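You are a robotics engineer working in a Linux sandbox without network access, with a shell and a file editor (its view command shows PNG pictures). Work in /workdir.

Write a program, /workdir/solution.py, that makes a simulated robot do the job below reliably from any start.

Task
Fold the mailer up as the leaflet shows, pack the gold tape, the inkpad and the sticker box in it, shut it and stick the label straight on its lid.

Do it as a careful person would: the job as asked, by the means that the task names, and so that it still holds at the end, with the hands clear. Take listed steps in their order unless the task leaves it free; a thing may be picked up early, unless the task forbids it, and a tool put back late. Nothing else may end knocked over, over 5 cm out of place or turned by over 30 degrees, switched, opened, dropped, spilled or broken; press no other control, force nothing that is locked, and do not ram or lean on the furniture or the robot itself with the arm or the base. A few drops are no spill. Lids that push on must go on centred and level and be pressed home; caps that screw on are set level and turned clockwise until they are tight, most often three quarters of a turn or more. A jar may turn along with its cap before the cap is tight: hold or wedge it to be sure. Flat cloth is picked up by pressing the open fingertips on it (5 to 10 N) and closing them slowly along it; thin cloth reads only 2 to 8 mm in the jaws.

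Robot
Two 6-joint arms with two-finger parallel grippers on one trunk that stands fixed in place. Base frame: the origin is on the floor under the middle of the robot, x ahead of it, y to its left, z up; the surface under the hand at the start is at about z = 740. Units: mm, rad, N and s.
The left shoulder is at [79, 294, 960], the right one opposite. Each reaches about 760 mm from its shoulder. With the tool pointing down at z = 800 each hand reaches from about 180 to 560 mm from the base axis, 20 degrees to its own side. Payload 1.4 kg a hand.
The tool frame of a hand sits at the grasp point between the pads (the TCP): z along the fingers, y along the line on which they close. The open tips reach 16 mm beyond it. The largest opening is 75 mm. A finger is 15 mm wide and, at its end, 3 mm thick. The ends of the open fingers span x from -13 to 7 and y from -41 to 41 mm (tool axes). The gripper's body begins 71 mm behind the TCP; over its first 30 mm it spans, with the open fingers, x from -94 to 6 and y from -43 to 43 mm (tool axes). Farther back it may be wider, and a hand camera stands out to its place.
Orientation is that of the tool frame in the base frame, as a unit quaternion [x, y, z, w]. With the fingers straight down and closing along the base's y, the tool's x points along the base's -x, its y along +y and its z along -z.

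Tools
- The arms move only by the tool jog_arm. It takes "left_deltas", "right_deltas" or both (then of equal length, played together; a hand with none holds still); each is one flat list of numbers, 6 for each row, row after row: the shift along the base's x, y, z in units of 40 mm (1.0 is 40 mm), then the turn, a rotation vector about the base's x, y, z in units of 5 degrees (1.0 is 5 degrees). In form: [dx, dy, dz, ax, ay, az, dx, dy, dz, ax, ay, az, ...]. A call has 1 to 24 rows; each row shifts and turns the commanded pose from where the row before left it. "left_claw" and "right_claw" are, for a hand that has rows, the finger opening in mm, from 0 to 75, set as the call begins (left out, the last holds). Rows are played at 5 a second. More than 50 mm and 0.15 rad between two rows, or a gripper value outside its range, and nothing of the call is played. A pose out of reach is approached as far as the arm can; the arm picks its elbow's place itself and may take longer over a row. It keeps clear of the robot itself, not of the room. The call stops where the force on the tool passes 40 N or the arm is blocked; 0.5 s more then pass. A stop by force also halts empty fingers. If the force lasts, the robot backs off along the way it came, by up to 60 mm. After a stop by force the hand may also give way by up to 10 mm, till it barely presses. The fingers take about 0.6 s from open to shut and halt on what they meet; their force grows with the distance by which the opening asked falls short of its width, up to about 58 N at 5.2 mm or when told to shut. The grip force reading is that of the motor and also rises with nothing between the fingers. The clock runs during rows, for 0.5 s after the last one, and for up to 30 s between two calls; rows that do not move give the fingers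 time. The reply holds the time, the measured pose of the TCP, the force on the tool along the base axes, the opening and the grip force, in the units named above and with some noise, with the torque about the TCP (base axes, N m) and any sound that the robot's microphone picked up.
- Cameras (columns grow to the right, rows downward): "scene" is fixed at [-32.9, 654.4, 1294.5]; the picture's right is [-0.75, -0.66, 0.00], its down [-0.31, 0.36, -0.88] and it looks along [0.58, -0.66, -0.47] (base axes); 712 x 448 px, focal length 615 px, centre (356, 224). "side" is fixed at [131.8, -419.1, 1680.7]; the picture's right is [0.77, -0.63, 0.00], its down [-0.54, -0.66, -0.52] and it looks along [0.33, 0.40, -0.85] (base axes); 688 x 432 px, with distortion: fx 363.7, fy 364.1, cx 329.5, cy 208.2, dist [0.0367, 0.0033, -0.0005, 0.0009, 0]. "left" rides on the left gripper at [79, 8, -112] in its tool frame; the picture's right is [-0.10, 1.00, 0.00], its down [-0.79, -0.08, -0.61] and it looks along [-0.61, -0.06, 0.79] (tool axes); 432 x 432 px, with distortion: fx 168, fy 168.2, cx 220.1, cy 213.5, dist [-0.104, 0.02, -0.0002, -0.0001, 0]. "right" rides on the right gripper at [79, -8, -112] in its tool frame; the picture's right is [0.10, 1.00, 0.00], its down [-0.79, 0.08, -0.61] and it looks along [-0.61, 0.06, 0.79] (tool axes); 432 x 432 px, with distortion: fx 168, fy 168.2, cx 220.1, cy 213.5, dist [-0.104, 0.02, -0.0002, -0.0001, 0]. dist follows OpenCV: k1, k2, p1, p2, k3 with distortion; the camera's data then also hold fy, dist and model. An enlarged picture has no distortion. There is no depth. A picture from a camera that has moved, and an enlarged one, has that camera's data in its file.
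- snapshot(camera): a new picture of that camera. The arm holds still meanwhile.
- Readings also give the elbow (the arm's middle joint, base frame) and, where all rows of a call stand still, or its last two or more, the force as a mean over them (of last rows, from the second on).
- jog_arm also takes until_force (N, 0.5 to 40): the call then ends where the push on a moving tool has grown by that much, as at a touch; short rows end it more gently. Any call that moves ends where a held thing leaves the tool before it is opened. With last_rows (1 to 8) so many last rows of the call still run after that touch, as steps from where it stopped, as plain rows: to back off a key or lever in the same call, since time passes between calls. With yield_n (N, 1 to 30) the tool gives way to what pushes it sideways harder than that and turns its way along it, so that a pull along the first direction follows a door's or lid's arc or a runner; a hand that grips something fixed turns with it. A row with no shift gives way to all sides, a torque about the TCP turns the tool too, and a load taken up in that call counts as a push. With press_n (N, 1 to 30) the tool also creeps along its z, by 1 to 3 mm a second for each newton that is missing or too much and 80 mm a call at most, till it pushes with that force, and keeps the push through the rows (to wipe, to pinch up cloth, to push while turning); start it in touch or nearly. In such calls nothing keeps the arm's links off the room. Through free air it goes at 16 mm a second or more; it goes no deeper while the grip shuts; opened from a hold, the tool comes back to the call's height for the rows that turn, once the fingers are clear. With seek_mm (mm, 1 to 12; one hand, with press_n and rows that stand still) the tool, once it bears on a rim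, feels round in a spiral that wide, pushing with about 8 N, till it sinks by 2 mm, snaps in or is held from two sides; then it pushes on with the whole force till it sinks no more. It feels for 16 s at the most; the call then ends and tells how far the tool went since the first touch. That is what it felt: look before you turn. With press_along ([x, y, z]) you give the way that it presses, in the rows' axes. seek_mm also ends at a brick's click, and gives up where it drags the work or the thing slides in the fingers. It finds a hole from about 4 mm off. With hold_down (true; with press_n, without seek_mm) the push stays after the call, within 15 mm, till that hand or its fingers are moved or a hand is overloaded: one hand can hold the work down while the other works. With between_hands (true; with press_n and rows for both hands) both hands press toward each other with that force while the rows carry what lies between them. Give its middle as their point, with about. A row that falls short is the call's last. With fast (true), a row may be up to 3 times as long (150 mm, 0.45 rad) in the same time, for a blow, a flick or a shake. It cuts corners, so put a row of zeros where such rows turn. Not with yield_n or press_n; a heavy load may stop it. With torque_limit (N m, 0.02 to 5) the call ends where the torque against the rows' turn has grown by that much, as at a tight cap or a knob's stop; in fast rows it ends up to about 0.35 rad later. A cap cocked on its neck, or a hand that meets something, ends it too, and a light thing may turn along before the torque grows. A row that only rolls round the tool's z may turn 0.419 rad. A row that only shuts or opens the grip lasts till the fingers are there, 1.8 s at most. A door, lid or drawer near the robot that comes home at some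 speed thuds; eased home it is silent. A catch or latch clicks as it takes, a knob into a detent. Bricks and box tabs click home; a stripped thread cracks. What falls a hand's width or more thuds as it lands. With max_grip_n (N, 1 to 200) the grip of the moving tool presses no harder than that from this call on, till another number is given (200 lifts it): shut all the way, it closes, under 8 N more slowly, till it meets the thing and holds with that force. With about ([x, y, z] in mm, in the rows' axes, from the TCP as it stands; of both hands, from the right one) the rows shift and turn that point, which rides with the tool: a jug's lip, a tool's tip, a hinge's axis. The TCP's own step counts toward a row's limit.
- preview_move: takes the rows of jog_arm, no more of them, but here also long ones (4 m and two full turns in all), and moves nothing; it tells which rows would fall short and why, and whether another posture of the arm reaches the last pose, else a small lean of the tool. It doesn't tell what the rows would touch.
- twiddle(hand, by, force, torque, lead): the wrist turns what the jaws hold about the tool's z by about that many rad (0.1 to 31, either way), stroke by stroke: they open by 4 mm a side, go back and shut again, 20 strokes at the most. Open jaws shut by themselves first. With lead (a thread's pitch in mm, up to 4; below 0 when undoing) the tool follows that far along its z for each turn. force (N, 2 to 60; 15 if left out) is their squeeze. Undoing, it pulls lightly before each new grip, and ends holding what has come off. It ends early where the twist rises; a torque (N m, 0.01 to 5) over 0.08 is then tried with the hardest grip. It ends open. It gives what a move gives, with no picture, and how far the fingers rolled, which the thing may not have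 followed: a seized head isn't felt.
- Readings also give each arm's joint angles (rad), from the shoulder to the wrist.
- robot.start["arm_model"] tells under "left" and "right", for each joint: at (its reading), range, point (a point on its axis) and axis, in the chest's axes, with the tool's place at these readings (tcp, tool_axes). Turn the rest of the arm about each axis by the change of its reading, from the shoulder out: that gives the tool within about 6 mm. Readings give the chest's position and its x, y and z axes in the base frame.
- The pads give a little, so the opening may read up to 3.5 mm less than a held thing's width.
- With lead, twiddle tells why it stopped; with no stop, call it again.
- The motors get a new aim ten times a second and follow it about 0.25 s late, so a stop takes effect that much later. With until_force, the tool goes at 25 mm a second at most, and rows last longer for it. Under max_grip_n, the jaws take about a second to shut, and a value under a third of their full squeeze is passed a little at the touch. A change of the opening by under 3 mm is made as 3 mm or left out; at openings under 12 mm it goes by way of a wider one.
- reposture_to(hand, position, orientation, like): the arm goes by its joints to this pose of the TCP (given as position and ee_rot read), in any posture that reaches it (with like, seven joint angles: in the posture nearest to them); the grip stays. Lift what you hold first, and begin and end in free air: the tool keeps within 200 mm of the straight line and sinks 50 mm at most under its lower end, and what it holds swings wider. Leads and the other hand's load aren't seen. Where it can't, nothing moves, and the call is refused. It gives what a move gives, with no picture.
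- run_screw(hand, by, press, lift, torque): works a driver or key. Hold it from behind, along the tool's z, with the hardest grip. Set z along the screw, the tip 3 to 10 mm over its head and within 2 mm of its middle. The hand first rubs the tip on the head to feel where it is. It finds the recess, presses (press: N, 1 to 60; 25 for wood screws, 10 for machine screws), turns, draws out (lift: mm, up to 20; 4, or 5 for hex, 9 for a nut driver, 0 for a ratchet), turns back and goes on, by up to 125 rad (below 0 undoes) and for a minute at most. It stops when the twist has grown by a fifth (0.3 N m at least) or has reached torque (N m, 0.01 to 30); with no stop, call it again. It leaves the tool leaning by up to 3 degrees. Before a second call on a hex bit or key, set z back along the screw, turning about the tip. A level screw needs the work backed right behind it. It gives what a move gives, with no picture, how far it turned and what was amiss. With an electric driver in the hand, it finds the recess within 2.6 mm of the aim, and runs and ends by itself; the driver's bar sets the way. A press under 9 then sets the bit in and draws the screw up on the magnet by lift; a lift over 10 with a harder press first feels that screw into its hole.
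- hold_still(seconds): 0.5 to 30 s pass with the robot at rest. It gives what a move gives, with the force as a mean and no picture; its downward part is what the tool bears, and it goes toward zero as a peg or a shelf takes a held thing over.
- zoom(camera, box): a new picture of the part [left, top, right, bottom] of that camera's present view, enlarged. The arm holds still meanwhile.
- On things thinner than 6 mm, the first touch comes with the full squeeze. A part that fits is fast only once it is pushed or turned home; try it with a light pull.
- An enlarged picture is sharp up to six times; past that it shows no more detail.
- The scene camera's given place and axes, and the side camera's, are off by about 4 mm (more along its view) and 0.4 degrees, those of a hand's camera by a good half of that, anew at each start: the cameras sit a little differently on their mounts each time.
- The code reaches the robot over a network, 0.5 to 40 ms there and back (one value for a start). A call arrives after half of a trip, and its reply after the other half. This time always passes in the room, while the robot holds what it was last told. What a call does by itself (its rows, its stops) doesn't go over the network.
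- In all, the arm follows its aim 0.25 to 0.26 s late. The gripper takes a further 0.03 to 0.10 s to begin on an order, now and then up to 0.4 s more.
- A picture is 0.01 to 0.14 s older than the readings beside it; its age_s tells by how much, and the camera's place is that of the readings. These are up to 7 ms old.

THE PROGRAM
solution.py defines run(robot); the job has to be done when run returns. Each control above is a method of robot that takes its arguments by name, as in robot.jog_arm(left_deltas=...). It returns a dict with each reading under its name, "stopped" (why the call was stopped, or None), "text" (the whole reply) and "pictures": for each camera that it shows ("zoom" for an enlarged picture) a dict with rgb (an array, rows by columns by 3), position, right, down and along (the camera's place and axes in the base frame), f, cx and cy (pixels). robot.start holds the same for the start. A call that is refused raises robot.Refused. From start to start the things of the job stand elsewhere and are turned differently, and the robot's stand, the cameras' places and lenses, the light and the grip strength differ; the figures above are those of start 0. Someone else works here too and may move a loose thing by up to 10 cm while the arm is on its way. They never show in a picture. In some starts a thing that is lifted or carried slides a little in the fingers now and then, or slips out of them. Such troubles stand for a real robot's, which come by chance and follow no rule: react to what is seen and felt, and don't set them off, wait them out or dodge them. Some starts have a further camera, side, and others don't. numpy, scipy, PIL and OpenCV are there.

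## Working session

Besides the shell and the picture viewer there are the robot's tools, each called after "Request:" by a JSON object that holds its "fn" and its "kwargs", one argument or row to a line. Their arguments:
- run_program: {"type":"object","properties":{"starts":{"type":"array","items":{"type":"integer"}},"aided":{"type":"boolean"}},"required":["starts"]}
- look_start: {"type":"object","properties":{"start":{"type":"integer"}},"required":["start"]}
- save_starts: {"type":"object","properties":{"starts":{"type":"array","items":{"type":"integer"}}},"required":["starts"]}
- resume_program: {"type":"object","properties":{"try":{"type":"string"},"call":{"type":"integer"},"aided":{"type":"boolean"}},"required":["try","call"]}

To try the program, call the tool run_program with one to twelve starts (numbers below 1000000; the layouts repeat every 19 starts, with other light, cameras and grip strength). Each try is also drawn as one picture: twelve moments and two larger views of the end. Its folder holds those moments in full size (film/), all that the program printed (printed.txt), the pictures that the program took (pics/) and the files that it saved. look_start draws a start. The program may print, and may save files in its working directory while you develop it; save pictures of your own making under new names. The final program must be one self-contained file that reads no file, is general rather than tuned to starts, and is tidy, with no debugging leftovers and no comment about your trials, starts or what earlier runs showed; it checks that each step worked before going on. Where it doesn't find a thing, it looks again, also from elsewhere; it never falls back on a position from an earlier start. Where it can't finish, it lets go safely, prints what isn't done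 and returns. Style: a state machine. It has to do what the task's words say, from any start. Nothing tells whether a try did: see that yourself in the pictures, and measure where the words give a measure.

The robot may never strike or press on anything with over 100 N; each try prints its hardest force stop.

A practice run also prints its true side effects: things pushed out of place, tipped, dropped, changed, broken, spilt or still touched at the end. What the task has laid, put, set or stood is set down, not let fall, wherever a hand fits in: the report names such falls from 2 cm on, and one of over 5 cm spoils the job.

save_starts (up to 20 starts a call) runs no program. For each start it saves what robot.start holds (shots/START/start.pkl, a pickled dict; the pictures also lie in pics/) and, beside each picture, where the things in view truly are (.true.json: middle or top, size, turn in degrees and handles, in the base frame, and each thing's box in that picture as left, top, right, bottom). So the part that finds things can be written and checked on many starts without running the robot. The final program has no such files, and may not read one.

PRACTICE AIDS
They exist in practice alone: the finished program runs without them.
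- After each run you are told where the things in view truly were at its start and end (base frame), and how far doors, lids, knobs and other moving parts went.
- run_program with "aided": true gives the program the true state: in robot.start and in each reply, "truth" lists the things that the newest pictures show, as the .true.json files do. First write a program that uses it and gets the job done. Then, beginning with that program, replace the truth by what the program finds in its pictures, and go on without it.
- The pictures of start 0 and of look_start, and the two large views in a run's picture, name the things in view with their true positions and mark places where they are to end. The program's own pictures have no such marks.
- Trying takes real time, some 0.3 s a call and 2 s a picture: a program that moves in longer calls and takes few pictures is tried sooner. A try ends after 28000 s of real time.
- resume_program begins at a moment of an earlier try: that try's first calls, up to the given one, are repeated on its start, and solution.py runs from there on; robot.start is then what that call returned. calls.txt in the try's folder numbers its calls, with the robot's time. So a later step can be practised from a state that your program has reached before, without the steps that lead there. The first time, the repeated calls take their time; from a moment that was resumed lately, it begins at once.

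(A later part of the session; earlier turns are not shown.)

```bash
cd /workdir && cat src/a_base.py src/b_arm.py src/c_card.py
```

```text
import re
from collections import namedtuple
from contextlib import contextmanager
from functools import lru_cache

import cv2
import numpy as np
from scipy.spatial import ConvexHull
from scipy.spatial.transform import Rotation

X, Y, Z = np.eye(3)
DEG = np.pi / 180


class Trouble(Exception):
    """A step did not work out."""


# ---------------------------------------------------------------- geometry

def vec(*values):
    return np.array(values, float)


def unit(v):
    v = np.asarray(v, float)
    return v / (np.linalg.norm(v, axis=-1, keepdims=True) + 1e-12)


def cross(a, b):
    a, b = np.asarray(a), np.asarray(b)
    return a[..., [1, 2, 0]] * b[..., [2, 0, 1]] - a[..., [2, 0, 1]] * b[..., [1, 2, 0]]


def turn(v):
    """Rotation matrix of a rotation vector."""
    angle = np.sqrt(v[0] ** 2 + v[1] ** 2 + v[2] ** 2)
    if angle < 1e-12:
        return np.eye(3)
    x, y, z = v[0] / angle, v[1] / angle, v[2] / angle
    k = np.array([[0, -z, y], [z, 0, -x], [-y, x, 0]])
    return np.eye(3) + np.sin(angle) * k + (1 - np.cos(angle)) * (k @ k)


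def turn_of(m):
    """Rotation vector of a rotation matrix."""
    v = vec(m[2, 1] - m[1, 2], m[0, 2] - m[2, 0], m[1, 0] - m[0, 1]) / 2
    sine, cosine = np.linalg.norm(v), (m[0, 0] + m[1, 1] + m[2, 2] - 1) / 2
    if cosine < -0.9:
        return Rotation.from_matrix(m[:3, :3]).as_rotvec()
    return v * (np.arctan2(sine, cosine) / sine if sine > 1e-9 else 1.0)


def frame(place=(0, 0, 0), axes=None):
    t = np.eye(4)
    t[:3, 3] = place
    if axes is not None:
        t[:3, :3] = axes
    return t


def inverse(t):
    return frame(-t[:3, :3].T @ t[:3, 3], t[:3, :3].T)


def carry(t, points):
    return np.asarray(points, float) @ t[:3, :3].T + t[:3, 3]


def about(point, v):
    """The motion that turns by the rotation vector v round a point."""
    m = turn(v)
    return frame(point - m @ point, m)


def nudge(six):
    """A small motion given as a shift in mm and a turn in mrad."""
    return frame(six[:3], turn(six[3:] / 1000))


def shifted(t, by):
    return frame(t[:3, 3] + by, t[:3, :3])


def blend(a, b, share):
    spin = turn_of(b[:3, :3] @ a[:3, :3].T)
    return frame(a[:3, 3] + share * (b[:3, 3] - a[:3, 3]), turn(share * spin) @ a[:3, :3])


def gap(a, b):
    """Distance and angle between two frames."""
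    return np.linalg.norm(b[:3, 3] - a[:3, 3]), np.linalg.norm(turn_of(b[:3, :3] @ a[:3, :3].T))


def wrapped(angle, period=2 * np.pi):
    return (angle + period / 2) % period - period / 2


def heading(t):
    return np.arctan2(t[1, 0], t[0, 0])


def twist_columns(t, at):
    """How a point and the axes with it move per mm and mrad of a nudge of frame t."""
    axes = t[:3, :3]
    out = np.zeros((6, 6))
    out[:3, :3] = axes
    out[:3, 3:] = cross(axes.T, at - t[:3, 3]).T / 1000
    out[3:, 3:] = axes / 1000
    return out


class Belief:
    """One Gaussian estimate of all that the pictures calibrate, kept in named blocks."""

    def __init__(self):
        self.mean, self.cov, self.blocks = np.zeros(0), np.zeros((0, 0)), {}

    def __getitem__(self, name):
        return self.mean[self.blocks[name]]

    def reset(self, name, mean, spread):
        mean = np.atleast_1d(np.array(mean, float))
        if name not in self.blocks:
            self.blocks[name] = slice(len(self.mean), len(self.mean) + len(mean))
            self.mean = np.pad(self.mean, (0, len(mean)))
            self.cov = np.pad(self.cov, (0, len(mean)))
        block = self.blocks[name]
        self.mean[block] = mean
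        self.cov[block, :] = self.cov[:, block] = 0
        self.loosen(name, spread)

    def loosen(self, name, spread):
        block = self.blocks[name]
        self.cov[block, block] += np.diag(np.ones(block.stop - block.start) * np.square(spread))

    def learn(self, slopes, misses, noise):
        """Takes in measurements that differ from the estimate by misses."""
        shared = self.cov @ slopes.T
        gain = shared @ np.linalg.inv(slopes @ shared + np.eye(len(misses)) * np.square(noise))
        self.mean = self.mean + gain @ misses
        self.cov = self.cov - (gain @ shared.T + shared @ gain.T) / 2

    def spread(self, name):
        return np.sqrt(np.diag(self.cov)[self.blocks[name]])


# ---------------------------------------------------------------- the robot

TIP = 16.0                      # hand frames in this program sit at the fingertips
JOINTS = [0, 1, 3, 4, 5, 6]
MID_POSTURE = vec(0.6, 0.7, 1.3, 0.8, 1.57, 0.4)
STIFFNESS = vec(80, 80, 80, 10, 10, 10)         # N m per rad
DOWN = np.diag([-1.0, 1.0, -1.0])


def hull(*levels):
    """Planes and corners of a convex solid made of rectangles (z, x0, x1, y0, y1)."""
    corners = vec(*[(x, y, z) for z, x0, x1, y0, y1 in levels for x in (x0, x1) for y in (y0, y1)])
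    return np.unique(ConvexHull(corners).equations.round(6), axis=0), corners


FINGER = [hull((0, -6.5, 6, 0, 2.2), (-28, -33, 6.5, 0, 7.5)),
          hull((-28, -33, 6.5, 0, 7.5), (-54, -60, 6.5, 0, 18)),
          hull((-54, -60, 6.5, 0, 18), (-71, -94, 6.5, 0, 24), (-87, -94, 6.5, 0, 24))]
BODY = [hull((-85, -94, 6, -43, 43), (-112, -94, 6, -43, 43)),
        hull((-112, -96, -12, -33, 33), (-215, -78, -12, -33, 33)),
        hull((-106, 64, 104, -24, 24), (-150, 64, 104, -24, 24)),
        hull((-128, -12, 70, -14, 14), (-148, -12, 70, -14, 14))]


class Arm:
    """Kinematics of one arm, its errors as calibrated so far, and what it was last told."""

    def __init__(self, name, start, belief):
        model = start["arm_model"][name]
        chest = frame(start["chest position"], Rotation.from_matrix(np.transpose(start["chest axes"])).as_matrix())
        self.name, self.side, self.belief = name, (1 if name == "left" else -1), belief
        self.zero = vec(*model["at"])[JOINTS]
        self.limits = vec(*model["range"])[JOINTS]
        self.points = carry(chest, vec(*model["point"])[JOINTS])
        self.axes = unit(vec(*model["axis"])[JOINTS]) @ chest[:3, :3].T
        self.tool = chest @ frame(model["tcp"], Rotation.from_matrix(np.transpose(model["tool_axes"])).as_matrix())
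        self.mount = frame(-TIP * Z) @ inverse(self.tool) @ camera_frame(start["pictures"][name])
        self.q, self.aim, self.sent = self.zero.copy(), self.zero.copy(), self.zero.copy()
        self.way = np.zeros(6)                                  # how each joint last turned
        self.drag = np.tile(vec(8, 20, 16, 11, 13, 12) / 1000, (2, 1))  # lag by friction, down and up
        self.lean = np.zeros(6)                                 # which way each command leads
        self.push, self.force = np.zeros(3), np.zeros(3)
        self.claw = self.width = start[name + "_grip_width"]
        self.adrift = False                                     # the robot's own aim is not known exactly
        belief.reset(name + " zero", [0, 5, 2, 0, 0, 0], [6, 10, 10, 47, 28, 28])
        belief.reset(name + " gain", np.zeros(6), [1.5, 1.5, 3, 5, 2.5, 1.5])
        belief.reset(name + " sag", [0, 0.64, 0.25, 7.5, 13, 0], [0.01, 0.3, 0.5, 2.7, 2, 0.01])
        belief.reset(name + " play", [3, 1.45, 0.5, 1.05, 1.2, 1.1], [0.4, 0.4, 0.1, 0.2, 0.1, 0.1])
        belief.reset(name + " foot", [0, 0, -2, 0, -17, 0], [25, 25, 25, 3, 8, 4])
        belief.reset(name + " lens", np.zeros(6), [2, 2, 2.6, 4, 4, 4])
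        home = self.solve(frame([340, self.points[0, 1], 840], DOWN), self.zero)
        tcp = carry(self.linkage(home + self.error(home, 0))[0], -TIP * Z)
        belief.learn(self.sway(home, np.zeros(6), tcp)[:3], self.chain(home)[0][:3, 3] - tcp, 1.8)

    def chain(self, q):
        """The TCP frame, joint axes and joint points as the robot itself reckons them."""
        t, axes, points = np.eye(4), np.empty((6, 3)), np.empty((6, 3))
        for i in range(6):
            axes[i], points[i] = t[:3, :3] @ self.axes[i], t[:3, :3] @ self.points[i] + t[:3, 3]
            t = t @ about(self.points[i], self.axes[i] * (q[i] - self.zero[i]))
        return t @ self.tool, axes, points

    def load(self, q):
        """Rough torque of the arm's own weight on each joint."""
        t, axes, points = self.chain(q)
        centres = vec(points[0], points[1:3].mean(0), points[2:4].mean(0), points[3], points[5],
                      carry(t, [-35, 0, -90]))
        weights = vec(0, 15, 10, 4.5, 4, 7)[:, None]
        moments = np.cumsum((centres * weights)[::-1], 0)[::-1] - points * np.cumsum(weights[::-1], 0)[::-1]
        return (cross(moments, -Z) * axes).sum(1) / 1000

    def error(self, q, way):
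        b, n = self.belief, self.name
        return (b[n + " zero"] + b[n + " gain"] * (q - MID_POSTURE) + b[n + " sag"] * self.load(q)
                - b[n + " play"] * way) / 1000

    def linkage(self, angles):
        """Fingertip frame, axes and points for the angles that the links truly have."""
        foot = frame(self.points[0]) @ nudge(self.belief[self.name + " foot"]) @ frame(-self.points[0])
        t, axes, points = self.chain(angles)
        return foot @ t @ frame(TIP * Z), axes @ foot[:3, :3].T, carry(foot, points)

    def sway(self, q, way, point):
        """How a point riding on the hand shifts and turns with each number of the belief."""
        blocks, out = self.belief.blocks, np.zeros((6, len(self.belief.mean)))
        _, axes, points = self.linkage(q + self.error(q, way))
        joints = np.vstack([cross(axes, point - points).T, axes.T]) / 1000
        for block, factor in (("zero", 1), ("gain", q - MID_POSTURE), ("sag", self.load(q)), ("play", -way)):
            out[:, blocks[self.name + " " + block]] = joints * factor
        out[:, blocks[self.name + " foot"]] = twist_columns(frame(self.points[0]), point)
        return out

    def hand(self):
        """Where the fingertips truly are."""
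        return self.linkage(self.q + self.error(self.q, self.way))[0]

    def goal(self):
        """Where the fingertips were last told to be."""
        return self.linkage(self.aim + self.error(self.aim, 0))[0]

    def solve(self, target, seed=None):
        """Joint readings that bring the fingertips to a frame, or None."""
        if seed is None:
            wrist = carry(target, [-44, 0, -185]) - self.points[0]
            swing = -self.side * np.arctan2(wrist[1], wrist[0])
            seed = vec(swing, 0.6, 1.4, 0.8, 1.57, wrapped(self.side * turn_of(target[:3, :3] @ DOWN)[2] + swing))
        angles = seed + self.error(seed, 0)
        for _ in range(14):
            t, axes, points = self.linkage(angles)
            miss = np.r_[target[:3, 3] - t[:3, 3], 200 * turn_of(target[:3, :3] @ t[:3, :3].T)]
            if abs(miss).max() < 0.03:
                q = angles - self.error(angles - self.error(angles, 0), 0)
                return q if self.room(q) > 0.04 else None
            j = np.vstack([cross(axes, t[:3, 3] - points).T, 200 * axes.T])
            step = np.linalg.solve(j.T @ j + 4 * np.eye(6), j.T @ miss)
            angles = angles + step * min(1, 0.5 / abs(step).max())
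            angles = np.clip(angles, self.limits[:, 0] - 0.1, self.limits[:, 1] + 0.1)
            angles[2] = max(angles[2], 0.3)
        return None

    def room(self, q):
        """How far the nearest joint is from its end."""
        return min((q - self.limits[:, 0]).min(), (self.limits[:, 1] - q).min(), q[2] - 0.3)

    @staticmethod
    def solids(t, width):
        """The hand's convex parts at frame t, each as (frame, planes, corners)."""
        parts = [(t, *solid) for solid in BODY]
        for side in (1, -1):
            finger = t @ frame(side * width / 2 * Y, np.diag([1.0, side, 1.0]))
            parts += [(finger, *solid) for solid in FINGER]
        return parts

    def read(self, reply):
        q = vec(*reply[self.name + "_joint angles"])[JOINTS]
        moved = abs(q - self.q) > 0.003
        pushed = abs(self.sent - q) > 0.4 * self.drag.mean(0)
        self.way = np.where(moved, np.sign(np.where(pushed, self.sent - q, q - self.q)), self.way)
        self.q, self.width = q, reply[self.name + "_grip_width"]
        self.force = vec(*reply.get(self.name + "_mean force", reply[self.name + "_wrist_force"]))

    def lead(self, way):
        """The extra command that overcomes each joint's friction."""
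        return np.where(way > 0, self.drag[1], self.drag[0]) * way

    def levers(self, q):
        t, axes, points = self.chain(q)
        return cross(axes, carry(t, TIP * Z) - points)

    def strain(self, q, push):
        """The extra command that makes the fingertips push with a force."""
        return self.levers(q) @ push / 1000 / STIFFNESS if push.any() else np.zeros(6)

    def force_for(self, shift):
        """The force that the soft joints build up over a shift of the fingertips."""
        levers = self.levers(self.aim)
        return np.linalg.solve(levers.T @ (levers / STIFFNESS[:, None]) / 1000, shift)


def camera_frame(picture):
    axes = np.transpose([picture["right"], picture["down"], picture["along"]])
    return frame(picture["position"], Rotation.from_matrix(axes).as_matrix())


class Rig:
    """Moves the fingertips of one or both arms along paths given in the true base frame."""

    def __init__(self, robot, belief):
        self.robot, self.belief = robot, belief
        self.left, self.right = (Arm(name, robot.start, belief) for name in ("left", "right"))
        self.arms, self.clicks = (self.left, self.right), 0

    def other(self, arm):
        return self.right if arm is self.left else self.left

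    def send(self, orders, claws=None, **options):
        """Plays rows of joint commands, given per arm."""
        claws = claws or {}
        count = max(len(rows) for rows in orders.values())
        tracks = {arm: [arm.sent] + list(rows) + [rows[-1]] * (count - len(rows)) for arm, rows in orders.items()}
        steps = {arm: [] for arm in tracks}
        for k in range(count):
            gaps = [gap(arm.chain(t[k])[0], arm.chain(t[k + 1])[0]) for arm, t in tracks.items()]
            pieces = int(max(max(d / 47, a / 0.142) for d, a in gaps)) + 1
            for arm, t in tracks.items():
                steps[arm] += [t[k] + (t[k + 1] - t[k]) * (i + 1) / pieces for i in range(pieces)]
        while len(next(iter(steps.values()))):
            call = dict(options)
            for arm, rows in steps.items():
                deltas, before = [], arm.chain(arm.sent)[0]
                for q in rows[:24]:
                    after = arm.chain(q)[0]
                    deltas += list((after[:3, 3] - before[:3, 3]) / 40)
                    deltas += list(turn_of(after[:3, :3] @ before[:3, :3].T) / (5 * DEG))
                    before, arm.sent = after, q
                call[arm.name + "_deltas"] = [float(d) for d in deltas]
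                if claws.get(arm, arm.claw) != arm.claw:
                    call[arm.name + "_claw"] = arm.claw = float(claws[arm])
            reply, played = self.hear(self.robot.jog_arm(**call)), 24
            if "left the tool" in (reply["stopped"] or ""):      # card that gives way in the jaws reads like that, too
                row = re.search(r"row (\d+)", reply["stopped"])
                played = max(int(row.group(1)) - 1, 1) if row else 24
                for arm, rows in steps.items():
                    arm.sent = arm.q.copy()
                    rows += rows[-1:] * max(0, played + 2 - len(rows))
            elif reply["stopped"] or "out of reach" in reply["text"]:
                for arm in steps:
                    arm.sent, arm.aim, arm.push, arm.lean = arm.q.copy(), arm.q.copy(), np.zeros(3), np.zeros(6)
                    arm.adrift = not reply["stopped"]
                raise Trouble("a move was stopped: %s" % (reply["stopped"] or "out of reach"))
            steps = {arm: rows[played:] for arm, rows in steps.items()}

    def hear(self, reply):
        for arm in self.arms:
            arm.read(reply)
        self.clicks += "click" in reply["text"]
        return reply

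    def trace(self, paths, speed, ease=True):
        """Joint readings, row by row, along straight lines through each arm's frames."""
        rows = {arm: [arm.aim] for arm in paths}
        before = {arm: arm.goal() for arm in paths}
        for k in range(max(len(path) for path in paths.values())):
            after = {arm: path[min(k, len(path) - 1)] for arm, path in paths.items()}
            gaps = [gap(before[arm], after[arm]) for arm in paths]
            count = int(max(max(d / (speed / 5), a / min(0.13, speed / 600)) for d, a in gaps) + 0.99) or 1
            for arm in paths:
                for i in range(count):
                    q = arm.solve(blend(before[arm], after[arm], (i + 1) / count), rows[arm][-1])
                    if q is None:
                        raise Trouble("the %s hand cannot reach %s" % (arm.name, after[arm][:3, 3].round()))
                    rows[arm].append(q)
            before = after
        step = max(max(d, 150 * a) for d, a in gaps) / count
        while ease and step > 3.5:
            step *= 0.4
            for qs in rows.values():
                qs.insert(-1, 0.4 * qs[-2] + 0.6 * qs[-1])
        return rows

    def play(self, rows, claws=None, rest=0, pushes=None, **options):
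        """Runs joint rows with the lead that friction and play call for, easing into the given pushes."""
        orders = {}
        for arm, qs in rows.items():
            orders[arm], push = [], np.asarray((pushes or {}).get(arm, arm.push), float)
            push = np.linspace(arm.push, push, len(qs)) if push.ndim == 1 else push
            for k in range(1, len(qs)):
                arm.lean = np.clip(arm.lean + (qs[k] - qs[k - 1]) / 0.0005, -1, 1)
                slack = arm.lean * self.belief[arm.name + " play"] / 1000
                strain = arm.strain(qs[k], push[k])
                orders[arm].append(qs[k] + arm.lead(arm.lean) + slack + strain)
            orders[arm] += orders[arm][-1:] * rest
            arm.aim, arm.push = qs[-1], push[-1]
        self.send(orders, claws, **options)

    def move(self, arm, *path, speed=120, claw=None, rest=0, push=None, **options):
        self.play(self.trace({arm: path}, speed), None if claw is None else {arm: claw}, rest,
                  None if push is None else {arm: push}, **options)

    def glide(self, arm, steps, speed=50, claw=None, rest=0, **options):
        """Goes through pairs of a frame and the push to exert there, without a halt."""
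        rows, pushes, start = [arm.aim], [arm.push], arm.aim
        for target, push in steps:
            part = self.trace({arm: [target]}, speed, False)[arm][1:]
            pushes += list(np.linspace(pushes[-1], push, len(part) + 1)[1:])
            rows += part
            arm.aim = rows[-1]
        arm.aim = start
        self.play({arm: rows}, None if claw is None else {arm: claw}, rest, {arm: np.array(pushes)}, **options)

    def move_both(self, paths, speed=120, claws=None, rest=0, pushes=None):
        self.play(self.trace(paths, speed), claws, rest, pushes)

    def press(self, arm, push, rows=3, rest=0):
        """Changes the push of fingertips that already touch something."""
        arm.lean = np.zeros(6)
        self.play({arm: [arm.aim] * (rows + 1)}, None, rest, {arm: push})

    def strive(self, arm, limit, within=1.5, tries=4):
        """Pushes harder, up to a limit, till the fingertips are where they were told to be."""
        for _ in range(tries):
            miss = arm.goal()[:3, 3] - arm.hand()[:3, 3]
            if np.linalg.norm(miss) < within:
                return True
            push = arm.push + arm.force_for(miss)
            self.play({arm: [arm.aim] * 3}, None, 1, {arm: push * min(1, limit / np.linalg.norm(push))})
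        return False

    def grip(self, arm, width, rows=3, **options):
        self.send({arm: [arm.sent] * rows}, {arm: width}, **options)

    def learn_drag(self, arm):
        """After a move through free air, notes how far each joint has stayed behind."""
        lag = arm.sent - arm.q
        for j in np.flatnonzero(abs(arm.lean) == 1):
            up = int(arm.lean[j] > 0)
            seen = np.clip(lag[j] if up else -lag[j], 0.6 * arm.drag[up, j], 1.8 * arm.drag[up, j])
            arm.drag[up, j] += 0.2 * (seen - arm.drag[up, j])

    def settle(self, *arms, within=0.8, tries=4):
        """In free air, creeps on till the fingertips are where they were told to be."""
        for _ in range(tries):
            orders = {}
            for arm in arms:
                distance, angle = gap(arm.hand(), arm.goal())
                if distance < within and angle < 0.02:
                    continue
                miss = arm.aim - arm.q + arm.way * self.belief[arm.name + " play"] / 1000
                way = np.sign(miss)
                onward = way * (arm.sent - arm.q) > 0.5 * arm.drag.mean(0)
                order = np.where(onward, arm.sent + miss, arm.q + miss + 0.85 * arm.lead(way))
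                order = np.clip(order, arm.aim - 1.5 * arm.drag[0] - 0.004, arm.aim + 1.5 * arm.drag[1] + 0.004)
                orders[arm] = [np.where(abs(miss) > 0.0008, order, arm.sent)] * 2
            if not orders:
                return
            self.send(orders)


# ---------------------------------------------------------------- the mailer
# Its frame lies on the board under the middle of its floor: x toward the lid, y to the left.
# The floor and the back wall are both reckoned as hinged to the board, along the crease that they share.

CARD = 3.0


def mirrored(half):
    return half + [(x, -y) for x, y in half[::-1] if y]


class Panel:
    """A stiff piece of the blank, hinged to its parent; its outline is that of the flat blank."""

    def __init__(self, name, parent, pivot, axis, outline):
        self.name, self.parent = name, parent
        self.pivot, self.axis = vec(*pivot, CARD / 2), vec(*axis)
        self.outline = vec(*outline)
        if cv2.contourArea(self.outline.astype("f4"), True) < 0:
            self.outline = self.outline[::-1]
        self.corner = self.outline.min(0) - 2
        self.mask = np.zeros((2 * (self.outline.max(0) + 2 - self.corner)).astype(int)[::-1], np.uint8)
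        cv2.fillPoly(self.mask, [np.round(2 * (self.outline - self.corner)).astype(np.int32)], 1)

    def covers(self, points):
        cell = np.clip(np.round(2 * (points[:, :2] - self.corner)), 0, vec(*self.mask.shape[::-1]) - 1).astype(int)
        return self.mask[cell[:, 1], cell[:, 0]] > 0


def blank():
    notch = [(-91.3, 0), (-92.1, 4.2), (-94.5, 7.8), (-98.1, 10.2), (-102.3, 11)]
    flap = [(202.3, 74.5), (227, 74.5), (234.6, 72.7), (240.8, 68.2), (245, 62), (247, 54.5)]
    ear = [(54.5, 87.4), (54.5, 130.5), (58.5, 134.7), (85, 134.7), (98.6, 109), (100.4, 87.4)]
    wing = [(105, 79.4), (108, 90.5), (117.8, 102.3), (133, 113.4), (147.5, 121.1), (181.2, 121.1), (195.4, 79.4)]
    panels = [Panel("floor", None, (51.5, 0), Y, mirrored([(-51.5, 90.9), (51.5, 90.9)])),
              Panel("front", "floor", (-51.5, 0), Y, mirrored(notch + [(-102.3, 87.4), (-51.5, 87.4)])),
              Panel("back", None, (51.5, 0), -Y, mirrored([(51.5, 87.4), (102.3, 87.4)])),
              Panel("lid", "back", (102.3, 0), -Y, mirrored([(102.3, 79.4), (202.3, 79.4)])),
              Panel("flap", "lid", (202.3, 0), -Y, mirrored(flap))]
    for side, s in (("left ", 1), ("right ", -1)):
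        for name, parent, outline in (
                ("front ear", "front", [(-x, y) for x, y in ear]),
                ("back ear", "back", ear),
                ("wing", "lid", wing),
                ("outer", "floor", [(-51.5, 90.9), (-53, 97), (-53, 141.9), (53, 141.9), (53, 97), (51.5, 90.9)]),
                ("top", side + "outer", [(-48.5, 141.9), (-48.5, 148.5), (48.5, 148.5), (48.5, 141.9)]),
                ("inner", side + "top", [(-48.5, 148.5), (-45.8, 197.5), (45.8, 197.5), (48.5, 148.5)])):
            panels.append(Panel(side + name, parent, (0, s * outline[0][1]), s * X, [(x, s * y) for x, y in outline]))
    return {panel.name: panel for panel in panels}


PANELS = blank()
HINGES = list(PANELS)


def rim_of(panel):
    """Points along a panel's outline, their outward normals, and which lie on a cut edge."""
    points, normals = [], []
    for a, b in zip(panel.outline, np.roll(panel.outline, -1, 0)):
        length = np.linalg.norm(b - a)
        if length > 7:
            along = (b - a) / length
            for s in np.linspace(2.5, length - 2.5, max(2, int(length / 3.5))):
                points.append([*(a + s * along), CARD / 2])
                normals.append([along[1], -along[0], 0])
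    points, normals = vec(*points), vec(*normals)
    kin = [p for p in PANELS.values() if p.parent == panel.name or p.name == (panel.parent or "floor")]
    kin += [PANELS["back"]] * (panel.name == "floor")
    cut = ~np.any([p.covers(points + 0.8 * normals) for p in kin], 0)
    return points, normals, cut


def loop_of(panel):
    """A panel's outline in short pieces."""
    corners = np.c_[panel.outline, np.full(len(panel.outline), CARD / 2)]
    return np.vstack([np.linspace(a, b, int(np.linalg.norm(b - a) / 25) + 1, False)
                      for a, b in zip(corners, np.roll(corners, -1, 0))])


RIMS = {name: rim_of(panel) for name, panel in PANELS.items()}
LOOPS = {name: loop_of(panel) for name, panel in PANELS.items()}
LOOP_ENDS = np.cumsum([len(loop) for loop in LOOPS.values()])[:-1]


def panel_frames(base, angles):
    """For each panel, the motion from the flat blank to where it is at these hinge angles."""
    frames = {None: base}
    for name in HINGES:
        panel = PANELS[name]
        frames[name] = frames[panel.parent] @ about(panel.pivot, panel.axis * angles.get(name, 0) * DEG)
    return frames


def card_depth(frames, eye, rays, skip=None):
    """How far each ray runs, in its own lengths, till it meets a panel."""
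    depth = np.full(len(rays), np.inf)
    for k, (name, panel) in enumerate(PANELS.items()):
        start, ways = carry(inverse(frames[name]), eye), rays @ frames[name][:3, :3]
        reach = (CARD / 2 - start[2]) / np.where(abs(ways[:, 2]) < 1e-9, 1e-9, ways[:, 2])
        hit = (reach > 0) & (reach < depth) & panel.covers(start + reach[:, None] * ways)
        if skip is not None:
            hit &= skip != k
        depth[hit] = reach[hit]
    return depth
```

```bash
cd /workdir && cat src/e_room.py src/dev.py
```

```text
# ---------------------------------------------------------------- room to move in

def lattice(*spans):
    """All points of a grid, each axis given as (from, to, count)."""
    return np.stack(np.meshgrid(*[np.linspace(*span) for span in spans]), -1).reshape(-1, len(spans))


def skin(corners, pitch):
    """Points all over a solid that is made of stacked rectangles."""
    points = []
    for a, b in zip(corners.reshape(-1, 4, 3), corners.reshape(-1, 4, 3)[1:]):
        for level in np.linspace(a, b, int(abs(b - a).max() / pitch) + 2):
            for i, j in ((0, 1), (1, 3), (3, 2), (2, 0)):
                points += list(np.linspace(level[i], level[j], int(abs(level[j] - level[i]).max() / pitch) + 1, False))
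    return vec(*points)


def cloud_of(name):
    low, high = PANELS[name].outline.min(0), PANELS[name].outline.max(0)
    grid = lattice(*[(a, b, int((b - a) / 8) + 2) for a, b in zip(low, high)], (CARD / 2, CARD / 2, 1))
    corners = np.c_[PANELS[name].outline, np.full(len(PANELS[name].outline), CARD / 2)]
    return np.vstack([RIMS[name][0], corners, grid[PANELS[name].covers(grid)]])


SKINS = [skin(corners, pitch) for (_, corners), pitch in zip(BODY + 2 * FINGER, [22] * 4 + [7, 12, 18] * 2)]
CLOUDS = {name: cloud_of(name) for name in PANELS}
FINGERTIPS = (4, 5, 7, 8)
Key = namedtuple("Key", "frame width push angles", defaults=(np.zeros(3), None))
Plan = namedtuple("Plan", "arm keys shapes merit")


@lru_cache(64)
def card_cloud(base, angles):
    frames = panel_frames(np.frombuffer(base).reshape(4, 4), dict(angles))
    return {name: carry(frames[name], CLOUDS[name]) for name in PANELS}


def around(*spans):
    """Options and their costs, cheapest first. Each span is (liked value, step, steps down, steps up)."""
    counts = lattice(*[(-down, up, down + up + 1) for _, _, down, up in spans])
    costs = 0.35 * (abs(counts) ** 1.4).sum(1)
    liked, steps = vec(*spans).T[:2]
    return [(costs[k], liked + steps * counts[k]) for k in np.argsort(costs, kind="stable")]


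class Shape:
    """The space that an arm takes up in one posture."""

    def __init__(self, arm, q, width):
        self.hand, axes, joints = arm.linkage(q + arm.error(q, 0))
        self.solids = arm.solids(self.hand, width)
        self.skin = np.vstack([carry(t, points) for (t, _, _), points in zip(self.solids, SKINS)])
        self.stem = self.skin[carry(inverse(self.hand), self.skin)[:, 2] < -20]
        wrist = carry(self.hand, [-44, 0, -182])
        elbow = joints[2] + 45 * cross(unit(joints[3] - joints[2]), axes[2])
        self.balls = np.vstack([np.linspace(elbow, joints[3], 7), wrist + np.outer([0, 35, 70], arm.side * axes[4])])

    def distance(self, points, skip=()):
        """About how far the nearest of some points is from the arm; below zero inside it."""
        least = np.linalg.norm(points[::4, None] - self.balls, axis=2).min() - 42
        local = carry(inverse(self.hand), points)
        points = points[(abs(local - [10, 0, -105]) < [150, 110, 155]).all(1)]
        for k, (t, planes, _) in enumerate(self.solids):
            if k not in skip and len(points):
                planes = planes @ inverse(t)
                least = min(least, (planes[:, :3] @ points.T + planes[:, 3:]).max(0).min())
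        return min(least, 45)

    def apart(self, other):
        links = np.linalg.norm(self.balls[:, None] - other.balls, axis=2).min() - 84
        return min(self.distance(other.skin), other.distance(self.skin), links) - 12


class Block:
    """A box that the arms keep away from."""

    def __init__(self, place, size, margin):
        self.frame, self.half, self.margin = place, vec(*size) / 2, margin

    def distances(self, points):
        beyond = abs(carry(inverse(self.frame), points)) - self.half
        return np.linalg.norm(np.maximum(beyond, 0), axis=-1) + np.minimum(beyond.max(-1), 0)


class Room:
    """Tells how much room a posture leaves, and finds clear ways."""

    def __init__(self, rig, mailer):
        self.rig, self.mailer, self.random = rig, mailer, np.random.default_rng(0)
        self.blocks = {"trunk": Block(frame([-60, 0, 435]), (400, 1000, 870), 10)}
        for arm in rig.arms:
            self.blocks[arm.name + " shoulder"] = Block(frame(arm.points[0]), (90, 90, 120), 10)

    def card(self, angles=None):
        """Points all over each panel, with some creases at other angles than now."""
        angles = {**self.mailer.angles(), **(angles or {})}
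        return card_cloud(self.mailer.frame.tobytes(), tuple(angles.items()))

    def gaps(self, shape, card, touch=(), others=()):
        """The room to spare toward each thing. The fingers may meet the things named in touch."""
        gaps = {}
        for name, block in self.blocks.items():
            points = shape.stem if name in touch else shape.skin
            gaps[name] = min(block.distances(points).min(), block.distances(shape.balls[2:]).min() - 40) - block.margin
        spared = [points for name, points in card.items() if name not in touch]
        touched = [points for name, points in card.items() if name in touch]
        if spared:
            gaps["card"] = shape.distance(np.vstack(spared))
        if touched:
            gaps["work"] = shape.distance(np.vstack(touched), FINGERTIPS)
        if others:
            gaps["other arm"] = min(map(shape.apart, others))
        return gaps

    def other(self, arm):
        other = self.rig.other(arm)
        return [Shape(other, other.aim, other.claw)] + [Shape(other, other.sent, other.claw)] * int(other.push.any())

    def spare(self, arm, keys, touch=(), others=(), floor=-np.inf):
        """The least room along some key poses, and the arm's shapes there. Gives up below a floor."""
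        q, least, shapes = None, np.inf, []
        number = -1  #DEV
        for key in keys:
            number += 1  #DEV
            q = arm.solve(key.frame, q)
            if q is None:
                self.tight = "reach", number  #DEV
                return -np.inf, []
            shapes.append(Shape(arm, q, key.width))
            pushed = q + arm.strain(q, key.push)
            gaps = self.gaps(shapes[-1], self.card(key.angles), touch, others)
            gaps["joints"] = 100 * (min(arm.room(q), arm.room(pushed) + 0.06) - 0.1)
            if np.linalg.norm(key.push) > 2:
                shapes.append(Shape(arm, pushed, key.width))
                gaps["aim"] = min(map(shapes[-1].apart, others), default=np.inf)
            if min(gaps.values()) < least: self.tight = min(gaps, key=gaps.get), number  #DEV
            least = min(least, *gaps.values())
            if least <= floor:
                break
        return least, shapes

    def choose(self, arm, keys_for, options, touch=(), others=(), enough=8):
        """Of options in the order of their cost, the one that best combines low cost with room."""
        best, choice = -16, None
        for cost, option in options:
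            if enough - cost <= best:
                break
            keys = keys_for(*option)
            room, shapes = self.spare(arm, keys, touch, others, best + cost)
            if min(room, enough) - cost > best and room > -6:
                best, choice = min(room, enough) - cost, Plan(arm, keys, shapes, room - cost)
                said = option, room, self.tight  #DEV
        if choice is None:
            r = [(round(self.spare(arm, keys_for(*o), touch, others)[0], 0), self.tight, o.tolist()) for _, o in options[:150]]; log("no plan", r[0], max(r))  #DEV
            raise Trouble("the %s hand has no room for this" % arm.name)
        if DRY or said[1] < 1: log("plan", keys_for.__qualname__.split(".")[1], arm.name[0], said[0], "room %.0f" % said[1], *said[2])  #DEV
        return choice

    def way(self, arm, q, width, extra=0):
        """Postures along a clear way from the arm's last aim to another one. It may be tight only near its ends."""
        card, other = self.card(), self.other(arm)
        ends = [Shape(arm, posture, width) for posture in (arm.aim, q)]
        rooms = [self.gaps(end, card, (), other) for end in ends]

        def clear(posture):
            shape = Shape(arm, posture, width)
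            grown = [0.2 * max(gap(shape.hand, end.hand)[0] - 25, 0) - 1.5 for end in ends]
            return all(room >= min(10 + extra, rooms[0][name] + grown[0], rooms[1][name] + grown[1])
                       for name, room in self.gaps(shape, card, (), other).items())

        def line(a, b):
            hands = [arm.chain(a + (b - a) * share)[0] for share in (0, 0.5, 1)]
            distance, angle = np.add(gap(*hands[:2]), gap(*hands[1:]))
            postures = list(np.linspace(a, b, int(distance / 14 + angle / 0.14) + 2)[1:-1])
            return postures[2::4] + postures[::4] + postures[1::2]

        for attempt in range(160):
            stops = []
            scatter = self.random.uniform(-1, 1, 3) * np.clip(8 * (attempt - 4), 0, 120)
            for end, seed in zip(ends, (arm.aim, q)) if attempt else ():
                back, up = [12 * attempt] * 2 if attempt < 9 else self.random.uniform(0, 110, 2)
                spin = self.random.uniform(-1, 1, 3) * np.clip(0.02 * (attempt - 20), 0, 0.4)
                stops.append(arm.solve(shifted(end.hand @ frame(-back * Z, turn(spin)), up * Z + scatter), seed))
            if any(stop is None or not clear(stop) for stop in stops):
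                continue
            stops = [arm.aim, *stops, q]
            if all(clear(posture) for a, b in zip(stops, stops[1:]) for posture in line(a, b)):
                return stops
        raise Trouble("the %s hand has no clear way" % arm.name)

    def travel(self, arm, target, claw=None, speed=220, extra=0):
        """Brings the fingertips through free air to a frame."""
        q, claw = arm.solve(target), arm.claw if claw is None else claw
        if q is None:
            raise Trouble("the %s hand cannot reach %s" % (arm.name, target[:3, 3].round()))
        before, *during = (min(self.gaps(Shape(arm, arm.aim, width), self.card()).values())
                           for width in np.linspace(arm.claw, claw, 4))
        at_once = min(during) >= min(before - 1, 5)
        stops = self.way(arm, q, claw if at_once else arm.claw, extra)
        rows = [arm.aim] * (1 + at_once * int(abs(claw - arm.claw) / 25))
        for a, b in zip(stops, stops[1:]):
            distance, angle = gap(arm.chain(a)[0], arm.chain(b)[0])
            rows += list(np.linspace(a, b, int(max(5 * distance, 1600 * angle, 1200 * abs(b - a).max()) / speed) + 2)[1:])
        rows[-1:-1] = [q + share * (rows[-2] - q) for share in (0.4, 0.12)]
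        late = 0 if at_once else len(rows) // 2
        if late:
            self.rig.play({arm: rows[:late + 1]}, None, 0, {arm: np.zeros(3)})
        self.rig.play({arm: rows[late:]}, {arm: claw}, 1, {arm: np.zeros(3)})
        self.rig.learn_drag(arm)


# ================================================================ DEV ONLY
import pickle, base64, zlib, time, traceback, json
np.set_printoptions(precision=1, suppress=True, linewidth=220)
TN = {"front": "front wall", "back": "back wall", "lid": "lid", "flap": "tuck flap"}
for _s in ("left ", "right "):
    TN.update({_s + "front ear": _s + "front ear", _s + "back ear": _s + "back ear", _s + "wing": _s + "lid wing",
               _s + "outer": _s + "outer wall", _s + "top": _s + "wall top", _s + "inner": _s + "inner wall"})
SHORT = {n: (''.join(w[0] for w in n.split()).upper() if ' ' in n else n) for n in HINGES}


class Tap:
    """Counts calls, keeps the last truth, prints unusual replies."""
    def __init__(self, robot, n=0):
        self._r, self.n, self.start, self.Refused = robot, n, robot.start, robot.Refused
        self.truth = robot.start.get('truth') or []
        self.t = 0; self.truths = []
    def __getattr__(self, name):
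        if name.startswith('__'): raise AttributeError(name)
        def call(**kw):
            r = getattr(self._r, name)(**kw)
            self.n += 1
            if r.get('truth'): self.truth = r['truth']
            if name in ('zoom', 'snapshot'): self.truths.append(r.get('truth') or [])
            self.t = r.get('time', self.t)
            if name not in ('zoom', 'snapshot', 'preview_move'):
                self.last = r
                for line in r['text'].split('\n'):
                    if not line.startswith(('time', 'left_', 'right_', 'chest', 'left joints allow', 'right joints allow')):
                        print('   !', self.n, line[:300])
            return r
        return call


def truth_of(tr):
    T = {t['name']: t for t in tr}
    return T, {n: T['mailer ' + TN[n]]['now'] for n in TN if 'mailer ' + TN[n] in T}


def overlay(view, mailer, name, scale=2):
    im = cv2.resize(view.rgb.astype('u1')[:, :, ::-1], None, fx=scale, fy=scale, interpolation=cv2.INTER_CUBIC)
    if hasattr(view, 'marks'):
        for p, o, f in zip(*view.marks):
            cv2.circle(im, tuple(np.round((p + .5) * scale - .5).astype(int).tolist()), 1, (0, 255, 0) if f and abs(o) < 1 else (0, 0, 255), -1)
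    cv2.imwrite(name, im)


class _P(pickle.Pickler):
    def persistent_id(self, o):
        if isinstance(o, Tap): return 'tap'
        if isinstance(o, type) and globals().get(o.__name__) is o and o.__module__ == Tap.__module__: return 'cls:' + o.__name__


def dump(obj, name):
    with open(name, 'wb') as f: _P(f).dump(obj)


def undump(data, tap):
    import io
    u = pickle.Unpickler(io.BytesIO(data)); u.persistent_load = lambda p: tap if p == 'tap' else globals()[p[4:]]
    return u.load()


def log(*a):
    print(*[np.array2string(x, precision=1, separator=',').replace(' ', '').replace('.,', ',').replace('.]', ']') if isinstance(x, np.ndarray) else x for x in a])
DRY = False
```

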